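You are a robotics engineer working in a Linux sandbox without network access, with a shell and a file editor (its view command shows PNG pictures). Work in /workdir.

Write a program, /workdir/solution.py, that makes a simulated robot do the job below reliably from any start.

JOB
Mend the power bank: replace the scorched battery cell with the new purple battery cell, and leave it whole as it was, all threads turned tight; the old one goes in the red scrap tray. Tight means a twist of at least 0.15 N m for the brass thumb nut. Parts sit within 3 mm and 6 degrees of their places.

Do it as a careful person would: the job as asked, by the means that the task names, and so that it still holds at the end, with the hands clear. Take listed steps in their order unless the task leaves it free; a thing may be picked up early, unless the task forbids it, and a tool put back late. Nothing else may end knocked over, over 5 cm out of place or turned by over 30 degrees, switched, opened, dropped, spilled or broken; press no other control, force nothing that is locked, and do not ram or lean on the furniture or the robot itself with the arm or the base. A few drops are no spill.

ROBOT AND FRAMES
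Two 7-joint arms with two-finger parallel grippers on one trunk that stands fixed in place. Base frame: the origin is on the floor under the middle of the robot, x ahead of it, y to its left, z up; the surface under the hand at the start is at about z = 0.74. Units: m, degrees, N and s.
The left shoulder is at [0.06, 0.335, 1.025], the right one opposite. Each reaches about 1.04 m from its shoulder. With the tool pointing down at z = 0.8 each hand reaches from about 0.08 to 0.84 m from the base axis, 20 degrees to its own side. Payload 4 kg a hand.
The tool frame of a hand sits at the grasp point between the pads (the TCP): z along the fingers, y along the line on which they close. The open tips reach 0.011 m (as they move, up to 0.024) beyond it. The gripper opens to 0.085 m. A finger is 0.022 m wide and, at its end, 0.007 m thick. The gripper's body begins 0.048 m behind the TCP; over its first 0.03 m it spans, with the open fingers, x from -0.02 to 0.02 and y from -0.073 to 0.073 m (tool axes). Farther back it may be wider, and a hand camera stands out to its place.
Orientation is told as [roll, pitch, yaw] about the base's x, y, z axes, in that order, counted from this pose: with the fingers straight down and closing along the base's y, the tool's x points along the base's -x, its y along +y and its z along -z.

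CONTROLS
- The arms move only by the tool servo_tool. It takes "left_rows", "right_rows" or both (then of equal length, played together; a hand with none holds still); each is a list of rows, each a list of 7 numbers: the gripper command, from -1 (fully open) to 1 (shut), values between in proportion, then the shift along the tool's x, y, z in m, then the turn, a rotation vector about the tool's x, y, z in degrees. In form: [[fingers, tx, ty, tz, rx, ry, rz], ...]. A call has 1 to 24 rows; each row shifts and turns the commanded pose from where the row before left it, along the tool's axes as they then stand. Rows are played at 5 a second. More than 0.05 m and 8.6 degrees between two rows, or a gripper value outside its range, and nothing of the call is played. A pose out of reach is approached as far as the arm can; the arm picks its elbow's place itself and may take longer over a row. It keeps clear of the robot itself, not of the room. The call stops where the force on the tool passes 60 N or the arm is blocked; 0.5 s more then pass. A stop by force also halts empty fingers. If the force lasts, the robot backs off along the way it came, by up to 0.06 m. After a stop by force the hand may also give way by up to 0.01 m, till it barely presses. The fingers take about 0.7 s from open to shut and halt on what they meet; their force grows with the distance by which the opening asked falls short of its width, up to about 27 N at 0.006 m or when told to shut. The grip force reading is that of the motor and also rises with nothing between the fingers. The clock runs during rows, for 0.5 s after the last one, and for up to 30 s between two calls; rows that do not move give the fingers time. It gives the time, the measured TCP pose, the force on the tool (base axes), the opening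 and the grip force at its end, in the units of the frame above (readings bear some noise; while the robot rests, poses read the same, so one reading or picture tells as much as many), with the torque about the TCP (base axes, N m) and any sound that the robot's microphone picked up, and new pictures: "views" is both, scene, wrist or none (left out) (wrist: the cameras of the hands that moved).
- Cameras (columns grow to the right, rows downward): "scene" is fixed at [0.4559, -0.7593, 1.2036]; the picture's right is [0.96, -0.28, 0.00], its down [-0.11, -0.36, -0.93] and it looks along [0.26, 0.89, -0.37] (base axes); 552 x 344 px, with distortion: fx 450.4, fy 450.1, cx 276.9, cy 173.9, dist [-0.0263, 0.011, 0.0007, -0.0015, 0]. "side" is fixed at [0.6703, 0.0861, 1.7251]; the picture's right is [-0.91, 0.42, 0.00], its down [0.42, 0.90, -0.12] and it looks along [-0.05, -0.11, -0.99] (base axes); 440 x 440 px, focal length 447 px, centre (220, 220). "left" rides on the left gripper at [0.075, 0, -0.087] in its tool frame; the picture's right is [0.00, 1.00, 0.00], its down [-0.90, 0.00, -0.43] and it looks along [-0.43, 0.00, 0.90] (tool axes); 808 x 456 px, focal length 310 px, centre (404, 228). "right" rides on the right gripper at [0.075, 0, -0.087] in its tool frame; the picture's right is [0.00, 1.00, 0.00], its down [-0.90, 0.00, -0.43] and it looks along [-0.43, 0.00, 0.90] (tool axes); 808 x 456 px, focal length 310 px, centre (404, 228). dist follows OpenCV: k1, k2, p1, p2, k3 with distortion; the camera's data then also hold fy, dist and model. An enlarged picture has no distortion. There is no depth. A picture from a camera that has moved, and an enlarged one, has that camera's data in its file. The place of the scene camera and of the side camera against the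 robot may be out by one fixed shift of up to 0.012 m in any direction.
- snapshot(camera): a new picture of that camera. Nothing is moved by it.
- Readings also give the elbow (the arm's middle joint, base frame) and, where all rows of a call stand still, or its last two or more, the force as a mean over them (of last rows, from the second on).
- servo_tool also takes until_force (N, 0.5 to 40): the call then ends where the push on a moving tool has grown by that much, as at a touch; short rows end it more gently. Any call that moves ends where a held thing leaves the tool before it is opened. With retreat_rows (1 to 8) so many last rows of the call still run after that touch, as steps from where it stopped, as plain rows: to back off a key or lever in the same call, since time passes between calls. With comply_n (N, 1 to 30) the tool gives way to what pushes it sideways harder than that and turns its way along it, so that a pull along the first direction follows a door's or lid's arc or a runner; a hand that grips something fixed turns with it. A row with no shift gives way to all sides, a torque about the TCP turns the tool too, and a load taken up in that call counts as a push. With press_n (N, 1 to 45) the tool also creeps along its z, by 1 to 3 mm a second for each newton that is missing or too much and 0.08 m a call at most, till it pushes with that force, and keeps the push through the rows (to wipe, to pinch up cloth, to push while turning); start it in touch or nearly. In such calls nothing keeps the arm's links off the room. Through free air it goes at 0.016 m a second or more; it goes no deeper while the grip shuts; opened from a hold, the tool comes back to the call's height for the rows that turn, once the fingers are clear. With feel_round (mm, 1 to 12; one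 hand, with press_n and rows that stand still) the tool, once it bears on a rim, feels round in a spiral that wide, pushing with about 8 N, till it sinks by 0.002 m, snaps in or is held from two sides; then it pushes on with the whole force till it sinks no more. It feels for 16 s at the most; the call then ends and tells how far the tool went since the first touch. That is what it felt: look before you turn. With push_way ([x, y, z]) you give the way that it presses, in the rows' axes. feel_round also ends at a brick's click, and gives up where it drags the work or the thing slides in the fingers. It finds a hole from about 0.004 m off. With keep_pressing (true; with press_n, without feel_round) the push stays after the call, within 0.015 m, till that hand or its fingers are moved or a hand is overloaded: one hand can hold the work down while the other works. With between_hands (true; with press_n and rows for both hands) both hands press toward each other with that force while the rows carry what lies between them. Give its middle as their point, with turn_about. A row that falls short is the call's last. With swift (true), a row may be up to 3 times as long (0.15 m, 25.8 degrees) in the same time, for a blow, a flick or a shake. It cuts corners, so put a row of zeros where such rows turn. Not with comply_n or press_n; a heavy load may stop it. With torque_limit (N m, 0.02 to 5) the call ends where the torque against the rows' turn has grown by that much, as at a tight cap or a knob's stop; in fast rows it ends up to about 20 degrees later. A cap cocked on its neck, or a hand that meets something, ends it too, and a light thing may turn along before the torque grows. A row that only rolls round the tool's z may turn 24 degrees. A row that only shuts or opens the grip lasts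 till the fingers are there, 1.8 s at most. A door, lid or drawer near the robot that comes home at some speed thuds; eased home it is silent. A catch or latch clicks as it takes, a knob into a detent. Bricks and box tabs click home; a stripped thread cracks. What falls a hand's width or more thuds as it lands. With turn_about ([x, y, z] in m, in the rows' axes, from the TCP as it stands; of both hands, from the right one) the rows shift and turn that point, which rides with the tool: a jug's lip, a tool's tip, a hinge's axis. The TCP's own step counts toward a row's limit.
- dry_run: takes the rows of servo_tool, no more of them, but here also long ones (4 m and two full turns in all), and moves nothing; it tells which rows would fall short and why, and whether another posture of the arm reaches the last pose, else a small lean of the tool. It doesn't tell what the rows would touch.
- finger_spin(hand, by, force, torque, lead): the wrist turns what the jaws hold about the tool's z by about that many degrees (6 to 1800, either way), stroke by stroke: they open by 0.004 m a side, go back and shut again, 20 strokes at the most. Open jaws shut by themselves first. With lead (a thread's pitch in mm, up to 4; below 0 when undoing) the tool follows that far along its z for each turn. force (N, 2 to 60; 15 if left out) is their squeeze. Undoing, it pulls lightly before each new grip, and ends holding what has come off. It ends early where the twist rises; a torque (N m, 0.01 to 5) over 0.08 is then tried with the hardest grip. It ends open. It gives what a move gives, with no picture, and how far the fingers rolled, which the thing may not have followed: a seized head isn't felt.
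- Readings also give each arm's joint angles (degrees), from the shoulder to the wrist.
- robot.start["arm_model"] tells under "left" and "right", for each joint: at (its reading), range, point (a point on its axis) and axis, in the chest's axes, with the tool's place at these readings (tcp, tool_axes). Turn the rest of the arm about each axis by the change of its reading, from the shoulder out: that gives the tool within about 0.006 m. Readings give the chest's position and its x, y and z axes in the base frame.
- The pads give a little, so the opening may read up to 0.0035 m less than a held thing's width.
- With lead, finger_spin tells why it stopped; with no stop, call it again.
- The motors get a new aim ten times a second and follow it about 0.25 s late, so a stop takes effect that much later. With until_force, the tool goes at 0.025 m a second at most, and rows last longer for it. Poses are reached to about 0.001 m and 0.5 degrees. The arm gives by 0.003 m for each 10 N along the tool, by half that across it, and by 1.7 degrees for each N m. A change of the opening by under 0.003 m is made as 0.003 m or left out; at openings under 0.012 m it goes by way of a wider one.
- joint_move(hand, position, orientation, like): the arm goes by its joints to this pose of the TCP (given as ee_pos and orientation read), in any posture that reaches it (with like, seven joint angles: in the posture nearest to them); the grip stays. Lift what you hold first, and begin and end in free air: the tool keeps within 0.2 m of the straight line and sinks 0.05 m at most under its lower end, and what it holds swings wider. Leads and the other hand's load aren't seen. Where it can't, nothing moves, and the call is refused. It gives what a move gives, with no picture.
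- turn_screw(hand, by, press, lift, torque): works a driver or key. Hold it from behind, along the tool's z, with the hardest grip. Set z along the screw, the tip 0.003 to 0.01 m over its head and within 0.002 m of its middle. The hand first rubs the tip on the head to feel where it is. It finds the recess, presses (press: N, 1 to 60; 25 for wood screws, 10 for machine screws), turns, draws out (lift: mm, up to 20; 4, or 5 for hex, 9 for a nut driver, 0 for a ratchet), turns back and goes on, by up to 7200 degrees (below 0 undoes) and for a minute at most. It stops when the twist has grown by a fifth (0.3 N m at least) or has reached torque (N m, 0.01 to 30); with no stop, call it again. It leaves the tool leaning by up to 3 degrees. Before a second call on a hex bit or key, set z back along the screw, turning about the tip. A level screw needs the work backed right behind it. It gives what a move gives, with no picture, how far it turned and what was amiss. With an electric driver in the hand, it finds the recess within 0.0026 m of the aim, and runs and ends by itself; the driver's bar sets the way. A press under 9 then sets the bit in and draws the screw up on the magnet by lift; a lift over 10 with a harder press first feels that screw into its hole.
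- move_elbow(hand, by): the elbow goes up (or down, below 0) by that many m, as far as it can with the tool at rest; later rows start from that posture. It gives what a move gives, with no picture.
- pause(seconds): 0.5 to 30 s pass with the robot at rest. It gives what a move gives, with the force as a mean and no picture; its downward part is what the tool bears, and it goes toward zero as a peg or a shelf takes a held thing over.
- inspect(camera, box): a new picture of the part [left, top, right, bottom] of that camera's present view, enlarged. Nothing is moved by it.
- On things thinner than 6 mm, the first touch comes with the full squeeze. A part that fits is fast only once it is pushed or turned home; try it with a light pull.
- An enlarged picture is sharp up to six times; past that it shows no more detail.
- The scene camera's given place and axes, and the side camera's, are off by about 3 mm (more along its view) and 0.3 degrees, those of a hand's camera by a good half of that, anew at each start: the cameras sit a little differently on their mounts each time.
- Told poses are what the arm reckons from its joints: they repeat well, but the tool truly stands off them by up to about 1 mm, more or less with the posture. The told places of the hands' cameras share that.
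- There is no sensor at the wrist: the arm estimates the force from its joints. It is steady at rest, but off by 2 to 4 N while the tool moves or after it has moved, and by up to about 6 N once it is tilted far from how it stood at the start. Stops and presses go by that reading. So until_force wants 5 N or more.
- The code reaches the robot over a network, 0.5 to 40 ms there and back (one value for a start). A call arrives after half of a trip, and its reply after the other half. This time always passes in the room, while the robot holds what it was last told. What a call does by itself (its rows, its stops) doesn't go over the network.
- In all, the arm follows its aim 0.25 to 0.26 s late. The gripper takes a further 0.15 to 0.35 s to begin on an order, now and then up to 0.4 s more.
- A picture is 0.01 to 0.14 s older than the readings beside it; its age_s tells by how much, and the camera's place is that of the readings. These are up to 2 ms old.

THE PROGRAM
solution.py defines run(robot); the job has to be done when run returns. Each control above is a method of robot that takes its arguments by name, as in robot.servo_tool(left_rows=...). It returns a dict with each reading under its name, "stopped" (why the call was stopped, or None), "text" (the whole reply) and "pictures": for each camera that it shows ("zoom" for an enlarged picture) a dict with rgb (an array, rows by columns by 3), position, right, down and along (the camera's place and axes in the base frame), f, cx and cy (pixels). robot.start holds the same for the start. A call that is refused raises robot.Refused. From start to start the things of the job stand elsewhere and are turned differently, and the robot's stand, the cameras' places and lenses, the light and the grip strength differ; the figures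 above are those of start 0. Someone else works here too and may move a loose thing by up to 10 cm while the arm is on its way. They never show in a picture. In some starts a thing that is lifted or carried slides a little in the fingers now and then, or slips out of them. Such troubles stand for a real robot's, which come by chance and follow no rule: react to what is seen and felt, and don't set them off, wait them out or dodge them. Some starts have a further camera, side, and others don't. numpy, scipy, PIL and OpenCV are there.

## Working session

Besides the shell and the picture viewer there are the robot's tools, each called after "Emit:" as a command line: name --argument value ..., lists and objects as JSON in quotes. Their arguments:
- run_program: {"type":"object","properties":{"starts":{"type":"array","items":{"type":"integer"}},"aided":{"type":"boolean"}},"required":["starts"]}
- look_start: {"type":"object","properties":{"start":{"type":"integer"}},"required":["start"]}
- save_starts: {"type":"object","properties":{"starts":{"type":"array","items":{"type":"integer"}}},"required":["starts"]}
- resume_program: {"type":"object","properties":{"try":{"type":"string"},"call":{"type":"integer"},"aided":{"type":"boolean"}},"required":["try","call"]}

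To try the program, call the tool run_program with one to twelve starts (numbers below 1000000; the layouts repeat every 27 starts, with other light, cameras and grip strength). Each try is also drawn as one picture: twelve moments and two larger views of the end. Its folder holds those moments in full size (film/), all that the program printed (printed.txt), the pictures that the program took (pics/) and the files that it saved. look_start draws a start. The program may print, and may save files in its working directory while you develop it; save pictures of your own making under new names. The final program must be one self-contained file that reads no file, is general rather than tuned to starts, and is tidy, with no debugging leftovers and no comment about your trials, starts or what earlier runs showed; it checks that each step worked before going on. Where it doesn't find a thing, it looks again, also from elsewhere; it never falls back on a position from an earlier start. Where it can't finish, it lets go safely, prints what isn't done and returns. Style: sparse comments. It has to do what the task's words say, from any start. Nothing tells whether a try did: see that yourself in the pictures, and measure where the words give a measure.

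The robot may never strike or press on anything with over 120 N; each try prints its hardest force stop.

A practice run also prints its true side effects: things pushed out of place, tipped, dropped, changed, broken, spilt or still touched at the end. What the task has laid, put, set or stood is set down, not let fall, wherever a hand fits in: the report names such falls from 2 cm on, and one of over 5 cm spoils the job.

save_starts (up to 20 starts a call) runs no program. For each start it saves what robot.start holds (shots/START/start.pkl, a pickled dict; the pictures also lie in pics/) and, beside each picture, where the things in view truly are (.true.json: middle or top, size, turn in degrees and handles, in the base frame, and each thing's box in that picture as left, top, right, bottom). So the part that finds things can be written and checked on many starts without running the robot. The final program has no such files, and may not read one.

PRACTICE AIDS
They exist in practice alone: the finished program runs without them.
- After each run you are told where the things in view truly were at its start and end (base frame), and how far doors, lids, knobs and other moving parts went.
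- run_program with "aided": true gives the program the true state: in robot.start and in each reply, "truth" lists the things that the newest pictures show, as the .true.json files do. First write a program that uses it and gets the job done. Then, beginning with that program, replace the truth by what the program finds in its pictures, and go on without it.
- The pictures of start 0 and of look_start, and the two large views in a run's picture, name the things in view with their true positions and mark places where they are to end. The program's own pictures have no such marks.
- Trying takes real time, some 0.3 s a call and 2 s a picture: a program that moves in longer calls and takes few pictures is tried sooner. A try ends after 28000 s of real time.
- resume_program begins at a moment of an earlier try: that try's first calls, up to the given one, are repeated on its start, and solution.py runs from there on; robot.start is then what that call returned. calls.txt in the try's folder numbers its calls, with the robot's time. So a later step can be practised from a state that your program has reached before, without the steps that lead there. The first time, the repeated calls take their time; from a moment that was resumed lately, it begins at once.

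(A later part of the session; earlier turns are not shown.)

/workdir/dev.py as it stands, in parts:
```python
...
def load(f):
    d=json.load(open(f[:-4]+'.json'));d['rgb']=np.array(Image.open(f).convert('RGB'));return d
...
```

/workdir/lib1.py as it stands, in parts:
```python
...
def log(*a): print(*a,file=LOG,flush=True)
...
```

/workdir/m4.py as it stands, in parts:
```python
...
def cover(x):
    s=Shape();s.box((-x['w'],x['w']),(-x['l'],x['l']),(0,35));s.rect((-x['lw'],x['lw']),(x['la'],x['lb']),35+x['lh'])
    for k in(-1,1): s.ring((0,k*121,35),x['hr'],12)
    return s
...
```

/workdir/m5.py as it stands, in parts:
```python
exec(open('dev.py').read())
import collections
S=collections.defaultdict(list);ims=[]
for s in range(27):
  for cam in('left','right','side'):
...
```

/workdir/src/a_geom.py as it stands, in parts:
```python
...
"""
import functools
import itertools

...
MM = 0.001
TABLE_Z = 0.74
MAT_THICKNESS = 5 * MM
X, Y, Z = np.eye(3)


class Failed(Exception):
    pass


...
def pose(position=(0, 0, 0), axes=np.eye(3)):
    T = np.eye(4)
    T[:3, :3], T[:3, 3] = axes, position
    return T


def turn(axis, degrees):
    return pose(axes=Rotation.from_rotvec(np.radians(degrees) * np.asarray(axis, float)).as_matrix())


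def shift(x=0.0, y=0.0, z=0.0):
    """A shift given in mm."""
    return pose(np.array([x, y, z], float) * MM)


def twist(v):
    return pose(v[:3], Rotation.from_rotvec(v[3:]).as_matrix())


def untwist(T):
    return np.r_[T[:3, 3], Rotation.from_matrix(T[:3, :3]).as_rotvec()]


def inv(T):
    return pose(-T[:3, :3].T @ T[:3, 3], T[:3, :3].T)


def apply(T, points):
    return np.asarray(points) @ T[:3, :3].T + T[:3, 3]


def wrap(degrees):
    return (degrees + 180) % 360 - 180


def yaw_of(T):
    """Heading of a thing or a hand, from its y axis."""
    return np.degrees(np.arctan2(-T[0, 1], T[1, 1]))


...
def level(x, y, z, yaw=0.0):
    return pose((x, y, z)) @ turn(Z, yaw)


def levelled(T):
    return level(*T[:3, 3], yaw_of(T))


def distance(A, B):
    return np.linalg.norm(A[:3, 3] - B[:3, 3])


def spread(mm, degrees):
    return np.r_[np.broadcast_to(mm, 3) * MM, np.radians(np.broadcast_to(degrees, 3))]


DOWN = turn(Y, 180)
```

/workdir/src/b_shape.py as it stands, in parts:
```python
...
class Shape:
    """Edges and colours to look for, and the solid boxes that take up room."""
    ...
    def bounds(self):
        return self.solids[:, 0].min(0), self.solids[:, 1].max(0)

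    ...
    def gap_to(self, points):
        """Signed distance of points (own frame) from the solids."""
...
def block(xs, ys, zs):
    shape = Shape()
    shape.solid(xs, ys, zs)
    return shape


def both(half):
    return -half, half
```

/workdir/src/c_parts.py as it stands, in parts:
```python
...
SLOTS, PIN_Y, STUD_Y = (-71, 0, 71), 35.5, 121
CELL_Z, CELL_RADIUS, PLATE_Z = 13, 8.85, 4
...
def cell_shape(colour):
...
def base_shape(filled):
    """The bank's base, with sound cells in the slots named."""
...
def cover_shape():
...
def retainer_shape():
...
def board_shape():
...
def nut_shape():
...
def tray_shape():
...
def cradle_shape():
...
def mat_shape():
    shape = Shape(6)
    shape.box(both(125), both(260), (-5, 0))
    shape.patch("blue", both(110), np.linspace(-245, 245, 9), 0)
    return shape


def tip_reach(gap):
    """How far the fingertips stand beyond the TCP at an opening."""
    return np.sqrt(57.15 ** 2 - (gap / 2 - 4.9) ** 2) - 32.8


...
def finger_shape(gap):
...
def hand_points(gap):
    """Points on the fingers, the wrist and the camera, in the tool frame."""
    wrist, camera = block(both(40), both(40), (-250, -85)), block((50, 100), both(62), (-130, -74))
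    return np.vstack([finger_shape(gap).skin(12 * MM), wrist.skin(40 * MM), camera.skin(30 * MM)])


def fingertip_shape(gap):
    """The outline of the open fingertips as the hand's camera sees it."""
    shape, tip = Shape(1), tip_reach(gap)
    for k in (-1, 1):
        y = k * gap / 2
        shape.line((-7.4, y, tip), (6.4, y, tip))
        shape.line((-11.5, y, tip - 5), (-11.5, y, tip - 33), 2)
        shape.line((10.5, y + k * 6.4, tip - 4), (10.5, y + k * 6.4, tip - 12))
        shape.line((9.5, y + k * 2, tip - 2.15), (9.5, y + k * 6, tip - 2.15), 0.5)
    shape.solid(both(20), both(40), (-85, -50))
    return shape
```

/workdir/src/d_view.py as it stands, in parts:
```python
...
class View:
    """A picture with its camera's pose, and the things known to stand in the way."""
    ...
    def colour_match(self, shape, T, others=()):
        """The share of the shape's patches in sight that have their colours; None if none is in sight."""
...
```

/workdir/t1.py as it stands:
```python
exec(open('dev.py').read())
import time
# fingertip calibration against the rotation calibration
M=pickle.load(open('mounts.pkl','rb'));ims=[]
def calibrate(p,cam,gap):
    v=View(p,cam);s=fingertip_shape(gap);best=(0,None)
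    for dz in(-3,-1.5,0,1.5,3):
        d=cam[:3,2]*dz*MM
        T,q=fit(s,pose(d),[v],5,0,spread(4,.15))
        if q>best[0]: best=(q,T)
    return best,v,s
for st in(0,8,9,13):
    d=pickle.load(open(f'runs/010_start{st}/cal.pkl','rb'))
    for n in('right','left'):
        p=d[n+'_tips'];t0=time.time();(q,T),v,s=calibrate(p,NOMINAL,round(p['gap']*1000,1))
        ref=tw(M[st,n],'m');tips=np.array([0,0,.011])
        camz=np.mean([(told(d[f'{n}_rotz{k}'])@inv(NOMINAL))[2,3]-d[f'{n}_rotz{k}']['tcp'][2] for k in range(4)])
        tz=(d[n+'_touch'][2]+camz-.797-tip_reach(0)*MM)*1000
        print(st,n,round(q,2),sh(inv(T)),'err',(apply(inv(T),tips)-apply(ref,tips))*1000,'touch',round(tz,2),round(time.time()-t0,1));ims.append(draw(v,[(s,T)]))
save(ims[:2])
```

```bash
cd /workdir
python3 - <<'EOF'
s=open('/workdir/src/c_parts.py').read().replace("shape, tip = Shape(1), tip_reach(gap)","shape, tip = Shape(1), tip_reach(gap) + 0.9")
open('/workdir/src/c_parts.py','w').write(s)
s=open('/workdir/src/a_geom.py').read()
s=s.replace('''class Failed(Exception):
    pass
''','''class Setback(Exception):
    """A step went wrong and may be tried again."""


class Failed(Exception):
    """The job cannot go on."""
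''').replace("import functools\n","import collections\nimport functools\n").replace("TABLE_Z = 0.74\nMAT_THICKNESS = 5 * MM\n","MAT_Z = 0.745\n")
s=s.replace('''def levelled(T):
    return level(*T[:3, 3], yaw_of(T))
''','''def levelled(T):
    return level(*T[:3, 3], yaw_of(T))


def raised(T, mm):
    return shift(z=mm) @ T
''').replace('''def distance(A, B):
    return np.linalg.norm(A[:3, 3] - B[:3, 3])
''','''def distance(A, B):
    return np.linalg.norm(A[:3, 3] - B[:3, 3]) / MM


def height_over(A, B):
    return (A[2, 3] - B[2, 3]) / MM
''')
open('/workdir/src/a_geom.py','w').write(s)
EOF
cat > src/e_hand.py <<'EOF'


# ---------------------------------------------------------------- hands

ARM_LENGTH, HAND_LENGTH = 0.73, 0.3095
WORKING_YAWS = (62, 298)  # the wrist's roll ends near a yaw of 0, so the hands turn by way of 180
WIDE_OPEN = 85


def tool_pose(position, yaw, lean=(0, 0, 0)):
    return pose(position, Rotation.from_rotvec(lean).as_matrix()) @ turn(Z, yaw) @ DOWN


def attitude(T):
    """A tool's yaw (0 to 360) and its lean (a rotation vector)."""
    axis = np.cross(-Z, T[:3, 2])
    lean = axis * np.arccos(np.clip(-T[2, 2], -1, 1)) / max(np.linalg.norm(axis), 1e-9)
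    return yaw_of(Rotation.from_rotvec(-lean).as_matrix() @ T[:3, :3]) % 360, lean


class Hand:
    def __init__(self, robot, name):
        self.robot, self.name, self.side = robot, name, 1 if name == "left" else -1
        self.shoulder = np.array([0.06, 0.335 * self.side, 1.025])
        self.easy_yaw = 180 - 20 * self.side
        self.load = self.grip = self.held = self.other = None
        self.bracing = False
        self.read(robot.start)
        self.aim, self.opening = self.pose, WIDE_OPEN
        picture = robot.start["pictures"][name]
        axes = Rotation.from_matrix(np.array([picture[k] for k in ("right", "down", "along")]).T).as_matrix()
        self.mount = inv(self.pose) @ pose(picture["position"], axes)

    def read(self, reply):
        axes = Rotation.from_euler("xyz", reply[self.name + "_orientation"], degrees=True).as_matrix()
        self.pose = pose(reply[self.name + "_ee_pos"], axes) @ DOWN
        self.gap = reply[self.name + "_finger_gap"] / MM
        self.force = np.array(reply[self.name + "_force"])
        self.roll = reply[self.name + "_joint angles"][6]
        self.stopped = reply["stopped"]
        if self.load:
            if self.gap < self.grip.width - 4:
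                lost, self.load = self.load, None
                self.aim, lost.astray = self.pose, True
                raise Setback(f"the {lost.name} slipped from the fingers")
            self.load.pose = self.pose @ self.held

    def call(self, control, **arguments):
        reply = getattr(self.robot, control)(**arguments)
        self.read(reply)
        if self.stopped or "out of reach" in reply["text"] or control in ("joint_move", "finger_spin"):
            self.aim = self.pose
        return reply

    def stretch(self, T, offsets=0):
        """How far the wrist is from the shoulder."""
        return np.linalg.norm(T[:3, 3] + offsets - HAND_LENGTH * T[:3, 2] - self.shoulder, axis=-1)

    def can_work_at(self, T, offsets=0):
        return (WORKING_YAWS[0] < attitude(T)[0] < WORKING_YAWS[1]) & (self.stretch(raised(T, 55), offsets) < ARM_LENGTH)

    def way(self, start, end, fractions):
        (yaw0, lean0), (yaw1, lean1) = attitude(start), attitude(end)
        if start is self.aim:
            by_roll = self.easy_yaw - self.side * self.roll
            yaw0 = by_roll + wrap(yaw0 - by_roll)
        elif abs(wrap(yaw1 - yaw0)) < 1:
            yaw0 = yaw1
        return [tool_pose(start[:3, 3] + s * (end - start)[:3, 3], yaw0 + s * (yaw1 - yaw0), lean0 + s * (lean1 - lean0))
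                for s in fractions]

    def play(self, poses, **options):
        """Go through poses. Returns whether the arm ran to the end."""
        for i in range(0, len(poses), 24):
            rows = []
            for T in poses[i:i + 24]:
                step, self.aim = untwist(inv(self.aim) @ T), T
                rows.append([float(v) for v in (1 - 2 * self.opening / WIDE_OPEN, *step[:3], *np.degrees(step[3:]))])
            self.call("servo_tool", **{self.name + "_rows": rows}, **options)
            if self.stopped:
                return False
        return True

    def move(self, *waypoints):
        poses, start, stride = [], self.aim, 28 if self.load else 45
        for end in waypoints:
            fine = self.way(start, end, np.linspace(0, 1, 9))
            turned = sum(np.degrees(np.linalg.norm(untwist(inv(a) @ b)[3:])) for a, b in zip(fine, fine[1:]))
            n = int(np.ceil(max(distance(start, end) / stride, turned / 8)))
            steps = np.r_[0.4, np.ones(n), 0.3]
            if distance(start, end) > 0.2 or turned > 0.1:
                poses += self.way(start, end, np.cumsum(steps) / steps.sum())
                start = end
        if not self.play(poses):
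            raise Setback(f"the {self.name} arm was stopped: {self.stopped}")

    def settle(self, target):
        """Move to a pose and work off what the readings say is left."""
        self.move(target)
        for _ in range(3):
            error = untwist(inv(self.pose) @ target)
            if np.linalg.norm(error[:2]) < 0.35 * MM and np.degrees(np.linalg.norm(error[3:])) < 0.25:
                break
            error = np.clip(error, -spread(8, 3), spread(8, 3))
            self.play([self.aim @ twist(error), self.aim @ twist(error)])
            self.aim = target
        if distance(self.pose, target) > 4:
            raise Setback(f"the {self.name} hand does not reach its place")

    def feel(self, target, force=6):
        """Creep straight toward a pose. Returns whether something was touched on the way."""
        length = distance(self.aim, target)
        left = np.r_[np.arange(length - 5, 10, -5), np.arange(min(length - 1, 10), 0, -2), 0]
        return not self.play(self.way(self.aim, target, 1 - left / max(length, 1e-6)), until_force=force)

    def open(self, opening):
        self.load = None
        if opening != self.opening:
            self.opening = opening
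            self.play([self.aim])

    def shut(self):
        self.opening = 0
        self.play([self.aim])

    def twirl(self, degrees, pitch=0):
        """Turn about the tool's axis, clockwise from above, following a thread."""
        n = int(np.ceil(abs(degrees) / 16))
        poses = [self.aim @ shift(z=pitch * a / 360) @ turn(Z, a) for a in np.linspace(0, degrees, n + 1)[1:]]
        if not self.play(poses):
            raise Setback(f"the {self.name} wrist was stopped: {self.stopped}")

    def body(self):
        things = [(finger_shape(round(self.gap)), self.pose)]
        return things + ([(self.load.shape, self.load.pose)] if self.load else [])

    def look(self, point=None, size=None):
        """A picture from the hand's camera, enlarged round a point so that size (mm) fits in."""
        if point is None:
            picture = self.call("snapshot", camera=self.name)["pictures"][self.name]
        else:
            wide = self.robot.start["pictures"][self.name]
            q = apply(inv(self.pose @ self.mount), point)
            frame = np.array(wide["rgb"].shape[1::-1])
            half = frame / 2 * np.clip(wide["f"] * size * MM / q[2] / frame[1], 0.18, 1)
            centre = np.clip(q[:2] / q[2] * wide["f"] + (wide["cx"], wide["cy"]), half, frame - half)
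            box = [int(round(v)) for v in (*(centre - half), *(centre + half))]
            picture = self.call("inspect", camera=self.name, box=box)["pictures"]["zoom"]
        return View(picture, self.pose @ self.mount, self.body()[:1] + self.other.body())

    def calibrate(self):
        """Correct the camera's place on the hand by where it sees the open fingertips."""
        self.open(WIDE_OPEN)
        view = self.look(apply(self.pose, -8 * MM * X), 80)
        view.camera, view.blockers = self.mount, []
        shape = fingertip_shape(self.gap)
        fits = [fit(shape, pose(self.mount[:3, 2] * depth * MM), [view], 5, 0, spread(4, 0.15))
                for depth in (0, -1.5, 1.5, -3, 3)]
        T, score = max(fits, key=lambda result: result[1])
        if score > 0.7:
            self.mount = inv(T) @ self.mount
        return score > 0.7
EOF
cat > src/f_things.py <<'EOF'


# ---------------------------------------------------------------- things and ways to grip them

Grip = collections.namedtuple("Grip", "cost hand tool width opening")  # tool: the TCP in the part's frame


class Thing:
    def __init__(self, name, shape, symmetry=180):
        self.name, self.shape, self.symmetry = name, shape, symmetry
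        self.pose, self.seated, self.astray = None, False, False
        self.rest_z = -shape.bounds()[0][2] / MM
        self.span = 2 * np.linalg.norm(shape.bounds()[1][:2]) / MM

    def outline(self):
        return block(*(np.array(self.shape.bounds()).T / MM))


class Part(Thing):
    """A thing that comes off the bank.

    seat: its pose in the bank's frame; travel: how far it rises till it is free of the bank;
    pinch: the point between the pads; room: how far the fingers may go below that point.
    """

    yaws, leans, along = (90, 270), (0, -5, 5, -10, 10), 0

    def __init__(self, name, shape, seat, travel, width, pinch_z, room, symmetry=360):
        super().__init__(name, shape, symmetry)
        self.seat, self.travel, self.width, self.pinch_z, self.room = seat, travel, width, pinch_z, room
        self.opening, self.seated = width + 11, True

    def tool(self, yaw, lean=0, roll=0, along=None, width=None, opening=None):
        """The TCP in the part's frame, leant about the line of closing and rolled about the part's y."""
        a, r = np.radians([abs(lean), abs(roll)])
        aside = 5.5 * min(1, abs(lean) / 40)
        room = (self.room - ((opening or self.opening) / 2 + 7) * np.sin(r)) / np.cos(r)
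        depth = min(5.5, (room - (11 - aside) * np.sin(a)) / np.cos(a))
        return (shift(y=self.along if along is None else along, z=self.pinch_z) @ turn(Y, roll) @ turn(Z, yaw) @ DOWN
                @ turn(Y, lean) @ shift(x=np.sign(lean) * aside, z=depth - tip_reach(width or self.width)))

    def grips(self, hands):
        return [Grip(0.3 * abs(lean) + 0.5 * (yaw == 90), hand, self.tool(yaw, lean), self.width, self.opening)
                for hand in hands for yaw in self.yaws for lean in self.leans]

    def tidy(self, T):
        return T


class Board(Part):
    yaws, leans = (0, 180), (0, -4, 4)


class Nut(Part):
    yaws, leans = range(0, 360, 30), (0,)

    def grips(self, hands):
        grips = [Grip(0, hand, self.tool(yaw), self.width, self.opening) for hand in hands for yaw in self.yaws]
        return [g._replace(cost=abs(attitude(self.pose @ g.tool)[0] - 180) / 40) for g in grips]


class Cell(Part):
    LENGTH = 64

    def __init__(self, name, colour):
        super().__init__(name, cell_shape(colour), None, 33, 18, 0, 7.6)
        self.seated, self.rest_z, self.opening = False, 9, 28

    def grips(self, hands, leans=(0, -6, 6, -12, 12, -18, 18, -24, 24)):
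        return [Grip(0.1 * abs(lean), hand, self.tool(yaw, lean), self.width, self.opening)
                for hand in hands for yaw in self.yaws for lean in leans]

    def awkward_grips(self, hands):
        """Grips for a cell that lies far off or close to something."""
        grips = []
        for hand, yaw, lean in itertools.product(hands, (0, 90, 180, 270), range(-24, 55, 6)):
            if yaw in self.yaws:
                grips += [Grip(0.1 * abs(lean) + 0.2 * abs(roll) + 0.2 * abs(along) + 0.6 * (28 - opening), hand,
                               self.tool(yaw, lean, roll, along, opening=opening), self.width, opening)
                          for roll in (0, -7, 7, -13, 13) for along in (0, -12, 12) for opening in (28, 24)]
            else:
                grips += [Grip(2 + 0.1 * abs(lean) + 0.6 * (76 - opening), hand,
                               self.tool(yaw, lean, width=self.LENGTH), self.LENGTH, opening) for opening in (76, 72)]
        return grips

    def tidy(self, T, up=Z):
        """The same pose, rolled about the cell's axis so that its z points up."""
        up = T[:3, :3].T @ up
        return T @ turn(Y, np.degrees(np.arctan2(up[0], up[2])))
EOF
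cat > src/g_bench.py <<'EOF'


# ---------------------------------------------------------------- the bench: what is where, and how to get about

SURE = 0.5  # the score from which a fit counts
LYING, LOOSE = spread((8, 8, 1.5), (0.3, 0.3, 8)), spread((8, 8, 4), (4, 4, 8))
SURVEY = [(0, 0), (130, -130), (0, -230), (0, 230), (130, 130), (-110, 0), (250, -60), (130, -330), (130, 330)]


class Bench:
    def __init__(self, robot):
        self.robot = robot
        self.hands = self.left, self.right = Hand(robot, "left"), Hand(robot, "right")
        self.left.other, self.right.other = self.right, self.left
        self.mat, self.tray = Thing("mat", mat_shape()), Thing("tray", tray_shape())
        self.mat.rest_z, self.mat.symmetry = 0, 30
        self.bank, self.cradle = Thing("bank", base_shape(SLOTS)), Thing("cradle", cradle_shape())
        self.cover = Part("cover", cover_shape(), shift(z=PLATE_Z), 45.5, 40, 20, 5.5)
        self.cover.along = 12
        self.board = Board("board", board_shape(), shift(z=28.6), 6, 26, 4, 1.8)
        self.retainer = Part("retainer", retainer_shape(), shift(z=22.6), 14, 24, 3, 2.6, 180)
        self.nuts = [Nut("nut", nut_shape(), shift(y=k * STUD_Y, z=39), 10.5, 24, 8, 5.3, 30) for k in (-1, 1)]
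        self.old_cell, self.new_cell = Cell("scorched cell", "brown"), Cell("new cell", "purple")
        self.parts = [self.cover, self.retainer, self.board, *self.nuts, self.old_cell, self.new_cell]
        self.spots, self.last_survey = {}, None

    # ------------------------------------------------------------ room

    def obstacles(self, *but):
        things = [self.bank, self.tray, self.cradle, *self.parts]
        held = [hand.load for hand in self.hands]
        return [t for t in things if t.pose is not None and not t.astray and t not in but and t not in held]

    def room(self, points, *but):
        """How close (mm) points come to the things on the bench."""
        return min(t.shape.gap_to(apply(inv(t.pose), points)).min() for t in self.obstacles(*but)) / MM

    def room_behind(self, points, part):
        """The same for the leaflet, which leans back behind the mat and may stand right behind a part."""
        q = apply(inv(self.mat.pose), points)
        foot = max(0.165, apply(inv(self.mat.pose) @ part.pose, part.shape.skin())[:, 0].max() + 4 * MM)
        return (foot + 0.35 * q[:, 2] - q[:, 0]).min() / MM

    def travel(self, hand, target):
        """Take a hand to a pose, as low as it can pass over everything."""
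        if not hand.other.bracing and not hand.other.load:
            self.retire(hand.other)
        self.cross(hand, target)

    def cross(self, hand, target):
        points = hand_points(round(hand.gap))
        if hand.load:
            points = np.vstack([points, apply(hand.held, hand.load.shape.skin())])
        n = 3 + int(distance(hand.aim, target) / 8 + abs(attitude(hand.aim)[0] - attitude(target)[0]) / 4)
        poses = np.array(hand.way(hand.aim, target, np.linspace(0, 1, n)))
        poses[:, 2, 3] = 0
        swept = np.vstack([apply(T, points) for T in poses])
        height = MAT_Z + 29 * MM - swept[:, 2].min()
        for thing in self.obstacles():
            flat = apply(inv(levelled(thing.pose)), swept)[:, :2]
            for low, high in thing.shape.solids:
                over = ((flat > low[:2] - 7 * MM) & (flat < high[:2] + 7 * MM)).all(1)
                if over.any():
                    top = apply(thing.pose, list(itertools.product(*zip(low, high))))[:, 2].max()
                    height = max(height, top + (4 if hand.load else 8) * MM - swept[over, 2].min())
        up, over = (raised(T, max(0, height - T[2, 3]) / MM) for T in (hand.aim, target))
        if height_over(up, hand.aim) > 0.3:
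            hand.move_up(height_over(up, hand.aim))
        hand.move(over, target)

    def rest_pose(self, hand):
        return tool_pose((0.44, 0.4 * hand.side, 0.98), 180)

    def retire(self, hand):
        if distance(hand.aim, self.rest_pose(hand)) > 20:
            self.cross(hand, self.rest_pose(hand))

    # ------------------------------------------------------------ finding things

    def in_the_way(self, thing):
        things = self.obstacles(thing) + [hand.load for hand in self.hands if hand.load not in (None, thing)]
        hidden = [self.bank] + [p for p in self.parts if p.seated] if thing is self.cover and thing.seated else []
        return [(t.shape, t.pose) for t in things if t not in hidden or t in self.nuts] if thing is not self.mat else []

    def place_bank(self, T):
        self.bank.pose = T
        for part in self.parts:
            if part.seated:
                part.pose = T @ part.seat

    def note(self, thing, T):
        if thing is self.bank or (thing is self.cover and thing.seated):
            self.place_bank(T if thing is self.bank else T @ inv(thing.seat))
        else:
            thing.pose = thing.tidy(T) if isinstance(thing, Part) else T
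        thing.astray = False

    def sight(self, thing, views, play=9, swing=6, slack=LYING):
        """Look for a thing close to where it is thought to be."""
        if thing is self.bank and self.cover.seated:
            thing = self.cover
        T, score = fit(thing.shape, thing.pose, views, play, swing, slack, others=self.in_the_way(thing))
        if score >= SURE:
            self.note(thing, T)
        return score >= SURE

    def survey(self, point, height=0.33):
        """A picture from high above a point, with the hand that took it."""
        hand = min((h for h in self.hands if not h.load and not h.bracing),
                   key=lambda h: np.linalg.norm(point - h.shoulder))
        outward = np.cross(point - hand.shoulder, Z)
        for lean in np.radians(np.arange(12, 60, 4)):
            T = tool_pose((0, 0, 0), 180, lean * outward / np.linalg.norm(outward))
            T[:3, 3] = point - apply(T @ hand.mount, (0, -0.2 * height, height))
            if hand.stretch(T) < ARM_LENGTH - 0.02:
                break
        if self.last_survey is None or self.last_survey[0] is not hand.aim or distance(hand.aim, T) > 30:
            self.travel(hand, T)
            hand.open(WIDE_OPEN)
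            self.last_survey = hand.aim, hand.look()
        return hand, self.last_survey[1]

    def find(self, thing, needed=True):
        """Look for a thing all over the bench, from one place after another."""
        if thing is self.bank and self.cover.seated:
            thing = self.cover
        middle = level(0.65, 0, MAT_Z) if self.mat.pose is None else self.mat.pose
        points = [apply(middle, np.r_[p, 0] * MM) for p in SURVEY[:None if needed else 1]]
        if thing.pose is not None:
            points.insert(0, np.r_[thing.pose[:2, 3], MAT_Z])
        heights = [thing.seat[2, 3] / MM if thing.seated else thing.rest_z]
        if thing.astray and thing.seat is not None:
            heights += [thing.seat[2, 3] / MM + k * thing.travel for k in (0, 0.4, 1)]
        taken = [t.pose[:3, 3] for t in self.nuts if t is not thing and isinstance(thing, Nut)]
        if thing is self.new_cell:
            taken = [apply(self.bank.pose, (0, (slot + dy) * MM, 0)) for slot in self.filled for dy in (-20, 0, 20)]
        yaw = 0 if thing.pose is None else yaw_of(thing.pose)
        slack = LOOSE if thing.astray or isinstance(thing, Cell) else LYING
        self.spots = {}
        for point in points:
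            hand, view = self.survey(point)
            for z in heights:
                guess = level(*point[:2], MAT_Z + z * MM, yaw)
                T = fit(thing.shape, guess, [view], 270, thing.symmetry / 2, slack, taken=taken)[0]
                if not view.colour_match(thing.shape, T):
                    continue
                close = hand.look(T[:3, 3], thing.span + 30) if thing.span < 200 else view
                T, score = fit(thing.shape, T, [close], 5, 5, slack)
                if score >= SURE:
                    return self.note(thing, T)
        if needed:
            raise Failed(f"the {thing.name} is nowhere to be seen")

    # ------------------------------------------------------------ places on the mat

    def places(self, part, grips, things, zones):
        """Free places on the mat where a part can be handled with these grips: their merits and poses."""
        grid = np.array([(x, y, 0) for x in range(-115, 116, 6) for y in range(-250, 251, 10)]) * MM
        low, high = part.shape.bounds()
        overhang = np.r_[-4 * MM, np.clip(high[1] - 60 * MM, -4 * MM, 25 * MM), 0]
        footing = np.array(list(itertools.product(*zip(low + overhang, high - overhang))))
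        skin, merits, poses = part.outline().skin(12 * MM), [], []
        now = yaw_of(inv(self.mat.pose) @ part.pose)
        for yaw in range(0, 360, 45):
            local = turn(Z, yaw) @ shift(z=part.rest_z)
            T, offsets = self.mat.pose @ local, grid @ self.mat.pose[:3, :3].T
            good = (np.abs(grid[:, None] + apply(local, footing))[..., :2] < (0.125, 0.26)).all((1, 2))
            for grip in grips:
                good &= grip.hand.can_work_at(T @ grip.tool, offsets)
            offsets = offsets[good]
            fingers = np.vstack([apply(T @ grip.tool, hand_points(grip.opening)) for grip in grips])
            merit = (-0.025 * np.linalg.norm(T[:3, 3] + offsets - part.pose[:3, 3], axis=1) / MM
                     - 0.015 * abs(wrap(yaw - now)) * (part not in self.nuts))
            for points, shapes in ((fingers[fingers[:, 2] < MAT_Z + 0.07], things), (apply(T, skin), things + zones)):
                gaps = [s.gap_to(apply(inv(P), points + offsets[:, None])).min(1) for s, P in shapes]
                gap = np.min(gaps, 0) / MM
                merit += np.minimum(gap, 13) - 4 * np.maximum(4 - gap, 0)
            merits += list(merit)
            poses += [pose(offset) @ T for offset in offsets]
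        return merits, poses

    def finger_zone(self, grip, T):
        """The room that the open fingers take at a part."""
        tip, half = tip_reach(grip.width), grip.opening / 2 + 13
        return block(both(14), both(half), (tip - 60, tip)), T @ grip.tool

    def surroundings(self, *but):
        things = [(t.outline(), t.pose) for t in self.obstacles(*but)]
        zones = [(block(both(36), both(140), (0, 50)), self.bank.pose)] + [zone for _, zone in self.spots.values()]
        if self.new_cell in self.obstacles(*but):
            zones.append((block(both(30), both(40), both(20)), self.new_cell.pose))
        return things, zones

    def arrange(self, parts, things, zones, breadth=6):
        """Places for several parts at once: their total merit, and each one's pose and finger zone."""
        if not parts:
            return 0, {}
        part, choices = parts[0], {}
        for hand in self.hands:
            for yaw in (90, 180, 270):
                grips = [g for g in part.grips([hand]) if hand.can_work_at(part.pose @ g.tool)
                         and abs(attitude(part.pose @ g.tool)[0] - yaw) < 45]
                for grip in sorted(grips, key=lambda g: g.cost)[:1]:
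                    for merit, T in zip(*self.places(part, [grip], things, zones)):
                        region = (*np.round(T[:2, 3] / 0.07), round(yaw_of(T) % 180 / 45))
                        if merit - grip.cost > choices.get(region, (-np.inf,))[0]:
                            choices[region] = merit - grip.cost, T, self.finger_zone(grip, T)
        best = -np.inf, {}
        for merit, T, zone in sorted(choices.values(), key=lambda c: -c[0])[:breadth]:
            total, rest = self.arrange(parts[1:], things + [(part.outline(), T)], zones + [zone], max(1, breadth // 3))
            if merit + total > best[0]:
                best = merit + total, {part: (T, zone), **rest}
        return best
EOF
```

```text
(no output)
```

```bash
cd /workdir && ls && wc -l src/* && cat src/a_geom.py src/b_shape.py
```

```text
dev.py
dev_old.py
e1.py
e2.py
lib0.py
lib1.py
m1.py
m2.py
m3.py
m4.py
m5.py
mont.py
mounts.pkl
old
pics
runs
shots
solution.py
src
start0
summ.py
t1.py
   97 src/a_geom.py
  106 src/b_shape.py
  173 src/c_parts.py
  192 src/d_view.py
  162 src/e_hand.py
   89 src/f_things.py
  213 src/g_bench.py
 1032 total
"""Swap the scorched cell of the power bank for the new one and close the bank again.

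Every thing is found in the hand cameras by fitting its edges. Shapes are given in mm in the
thing's own frame: x across, y along (the cells' plus ends point to -y), z up.
"""
import collections
import functools
import itertools

import cv2
import numpy as np
from scipy.spatial.transform import Rotation

MM = 0.001
MAT_Z = 0.745
X, Y, Z = np.eye(3)


class Setback(Exception):
    """A step went wrong and may be tried again."""


class Failed(Exception):
    """The job cannot go on."""


# ---------------------------------------------------------------- poses

def pose(position=(0, 0, 0), axes=np.eye(3)):
    T = np.eye(4)
    T[:3, :3], T[:3, 3] = axes, position
    return T


def turn(axis, degrees):
    return pose(axes=Rotation.from_rotvec(np.radians(degrees) * np.asarray(axis, float)).as_matrix())


def shift(x=0.0, y=0.0, z=0.0):
    """A shift given in mm."""
    return pose(np.array([x, y, z], float) * MM)


def twist(v):
    return pose(v[:3], Rotation.from_rotvec(v[3:]).as_matrix())


def untwist(T):
    return np.r_[T[:3, 3], Rotation.from_matrix(T[:3, :3]).as_rotvec()]


def inv(T):
    return pose(-T[:3, :3].T @ T[:3, 3], T[:3, :3].T)


def apply(T, points):
    return np.asarray(points) @ T[:3, :3].T + T[:3, 3]


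def wrap(degrees):
    return (degrees + 180) % 360 - 180


def yaw_of(T):
    """Heading of a thing or a hand, from its y axis."""
    return np.degrees(np.arctan2(-T[0, 1], T[1, 1]))


def tilt_of(T):
    return np.degrees(np.arccos(np.clip(T[2, 2], -1, 1)))


def level(x, y, z, yaw=0.0):
    return pose((x, y, z)) @ turn(Z, yaw)


def levelled(T):
    return level(*T[:3, 3], yaw_of(T))


def raised(T, mm):
    return shift(z=mm) @ T


def distance(A, B):
    return np.linalg.norm(A[:3, 3] - B[:3, 3]) / MM


def height_over(A, B):
    return (A[2, 3] - B[2, 3]) / MM


def spread(mm, degrees):
    return np.r_[np.broadcast_to(mm, 3) * MM, np.radians(np.broadcast_to(degrees, 3))]


DOWN = turn(Y, 180)


# ---------------------------------------------------------------- shapes

class Shape:
    """Edges and colours to look for, and the solid boxes that take up room."""

    def __init__(self, spacing=2.5):
        self.spacing = spacing
        self.marks = np.zeros((0, 4, 3))  # point, tangent, normals of the two faces that meet there
        self.solids = np.zeros((0, 2, 3))
        self.rods, self.patches = [], []

    def _add(self, points, tangents, face=(0, 0, 0), other_face=None):
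        columns = np.broadcast_arrays(points * MM, tangents, face, face if other_face is None else other_face)
        self.marks = np.vstack([self.marks, np.stack(columns, 1)])

    def line(self, a, b, spacing=None, face=(0, 0, 0)):
        a, b = np.array(a, float), np.array(b, float)
        length = np.linalg.norm(b - a)
        n = max(2, int(length / (spacing or self.spacing)))
        self._add(a + np.outer((np.arange(n) + 1) / (n + 1), b - a), (b - a) / length, face)

    def rect(self, xs, ys, z, spacing=None):
        for x in xs:
            self.line((x, ys[0], z), (x, ys[1], z), spacing)
        for y in ys:
            self.line((xs[0], y, z), (xs[1], y, z), min(spacing or self.spacing, 1.5))

    def ring(self, centre, radius, n=16):
        t = np.arange(n)[:, None] * 2 * np.pi / n
        self._add(centre + radius * (np.cos(t) * X + np.sin(t) * Y), np.cos(t) * Y - np.sin(t) * X)

    def hoop(self, centre, radius, end=0):
        """A circle round a cylinder that lies along y; end tells which way its end face looks."""
        t = np.arange(28)[:, None] * np.pi / 14
        out = np.cos(t) * X + np.sin(t) * Z
        self._add(centre + radius * out, np.cos(t) * Z - np.sin(t) * X, out, end * Y if end else out)

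    def rod(self, a, b, radius, n):
        """A cylinder, whose outline depends on the eye."""
        self.rods.append((np.linspace(a, b, n) * MM, radius * MM))

    def solid(self, xs, ys, zs):
        self.solids = np.vstack([self.solids, np.sort([xs, ys, zs]).T[None] * MM])

    def box(self, xs, ys, zs, spacing=None):
        self.solid(xs, ys, zs)
        self.rect(xs, ys, zs[1], spacing)

    def patch(self, colour, xs, ys, z):
        self.patches.append((colour, np.array([(x, y, z) for x in xs for y in ys]) * MM))

    def bounds(self):
        return self.solids[:, 0].min(0), self.solids[:, 1].max(0)

    def edges(self, eye):
        ray = eye - self.marks[:, 0]
        facing = np.einsum("nfk,nk->nf", self.marks[:, 2:], ray).max(1) >= 0
        points, tangents = [self.marks[facing, 0]], [self.marks[facing, 1]]
        for axis, radius in self.rods:
            t = (axis[-1] - axis[0]) / np.linalg.norm(axis[-1] - axis[0])
            out = eye - axis[0]
            out -= (out @ t) * t
            c = min(radius / np.linalg.norm(out), 1)
            out /= np.linalg.norm(out)
            for side in (-1, 1):
                points.append(axis + radius * (c * out + side * np.sqrt(1 - c * c) * np.cross(t, out)))
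                tangents.append(np.tile(t, (len(axis), 1)))
        return np.vstack(points), np.vstack(tangents)

    def hides(self, points, eye, margin):
        ray = (eye - points)[:, None]
        ray = np.where(np.abs(ray) < 1e-9, 1e-9, ray)
        t0 = (self.solids[:, 0] - margin - points[:, None]) / ray
        t1 = (self.solids[:, 1] + margin - points[:, None]) / ray
        enter, leave = np.minimum(t0, t1).max(2), np.maximum(t0, t1).min(2)
        return ((enter < leave) & (leave > 0) & (enter < 1)).any(1)

    def skin(self, spacing=9 * MM):
        """Points along the edges of the solids."""
        points = []
        for low, high in self.solids:
            for k in range(3):
                ticks = [(a, b) for a, b in zip(low, high)]
                ticks[k] = np.linspace(low[k], high[k], 2 + int((high[k] - low[k]) / spacing))
                points += itertools.product(*ticks)
        return np.unique(np.array(points), axis=0)

    def gap_to(self, points):
        """Signed distance of points (own frame) from the solids."""
        gaps = np.full(points.shape[:-1], 1.0)
        for low, high in self.solids:
            d = np.maximum(low - points, points - high)
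            gaps = np.minimum(gaps, np.linalg.norm(np.maximum(d, 0), axis=-1) + np.minimum(d.max(-1), 0))
        return gaps


def block(xs, ys, zs):
    shape = Shape()
    shape.solid(xs, ys, zs)
    return shape


def both(half):
    return -half, half
```

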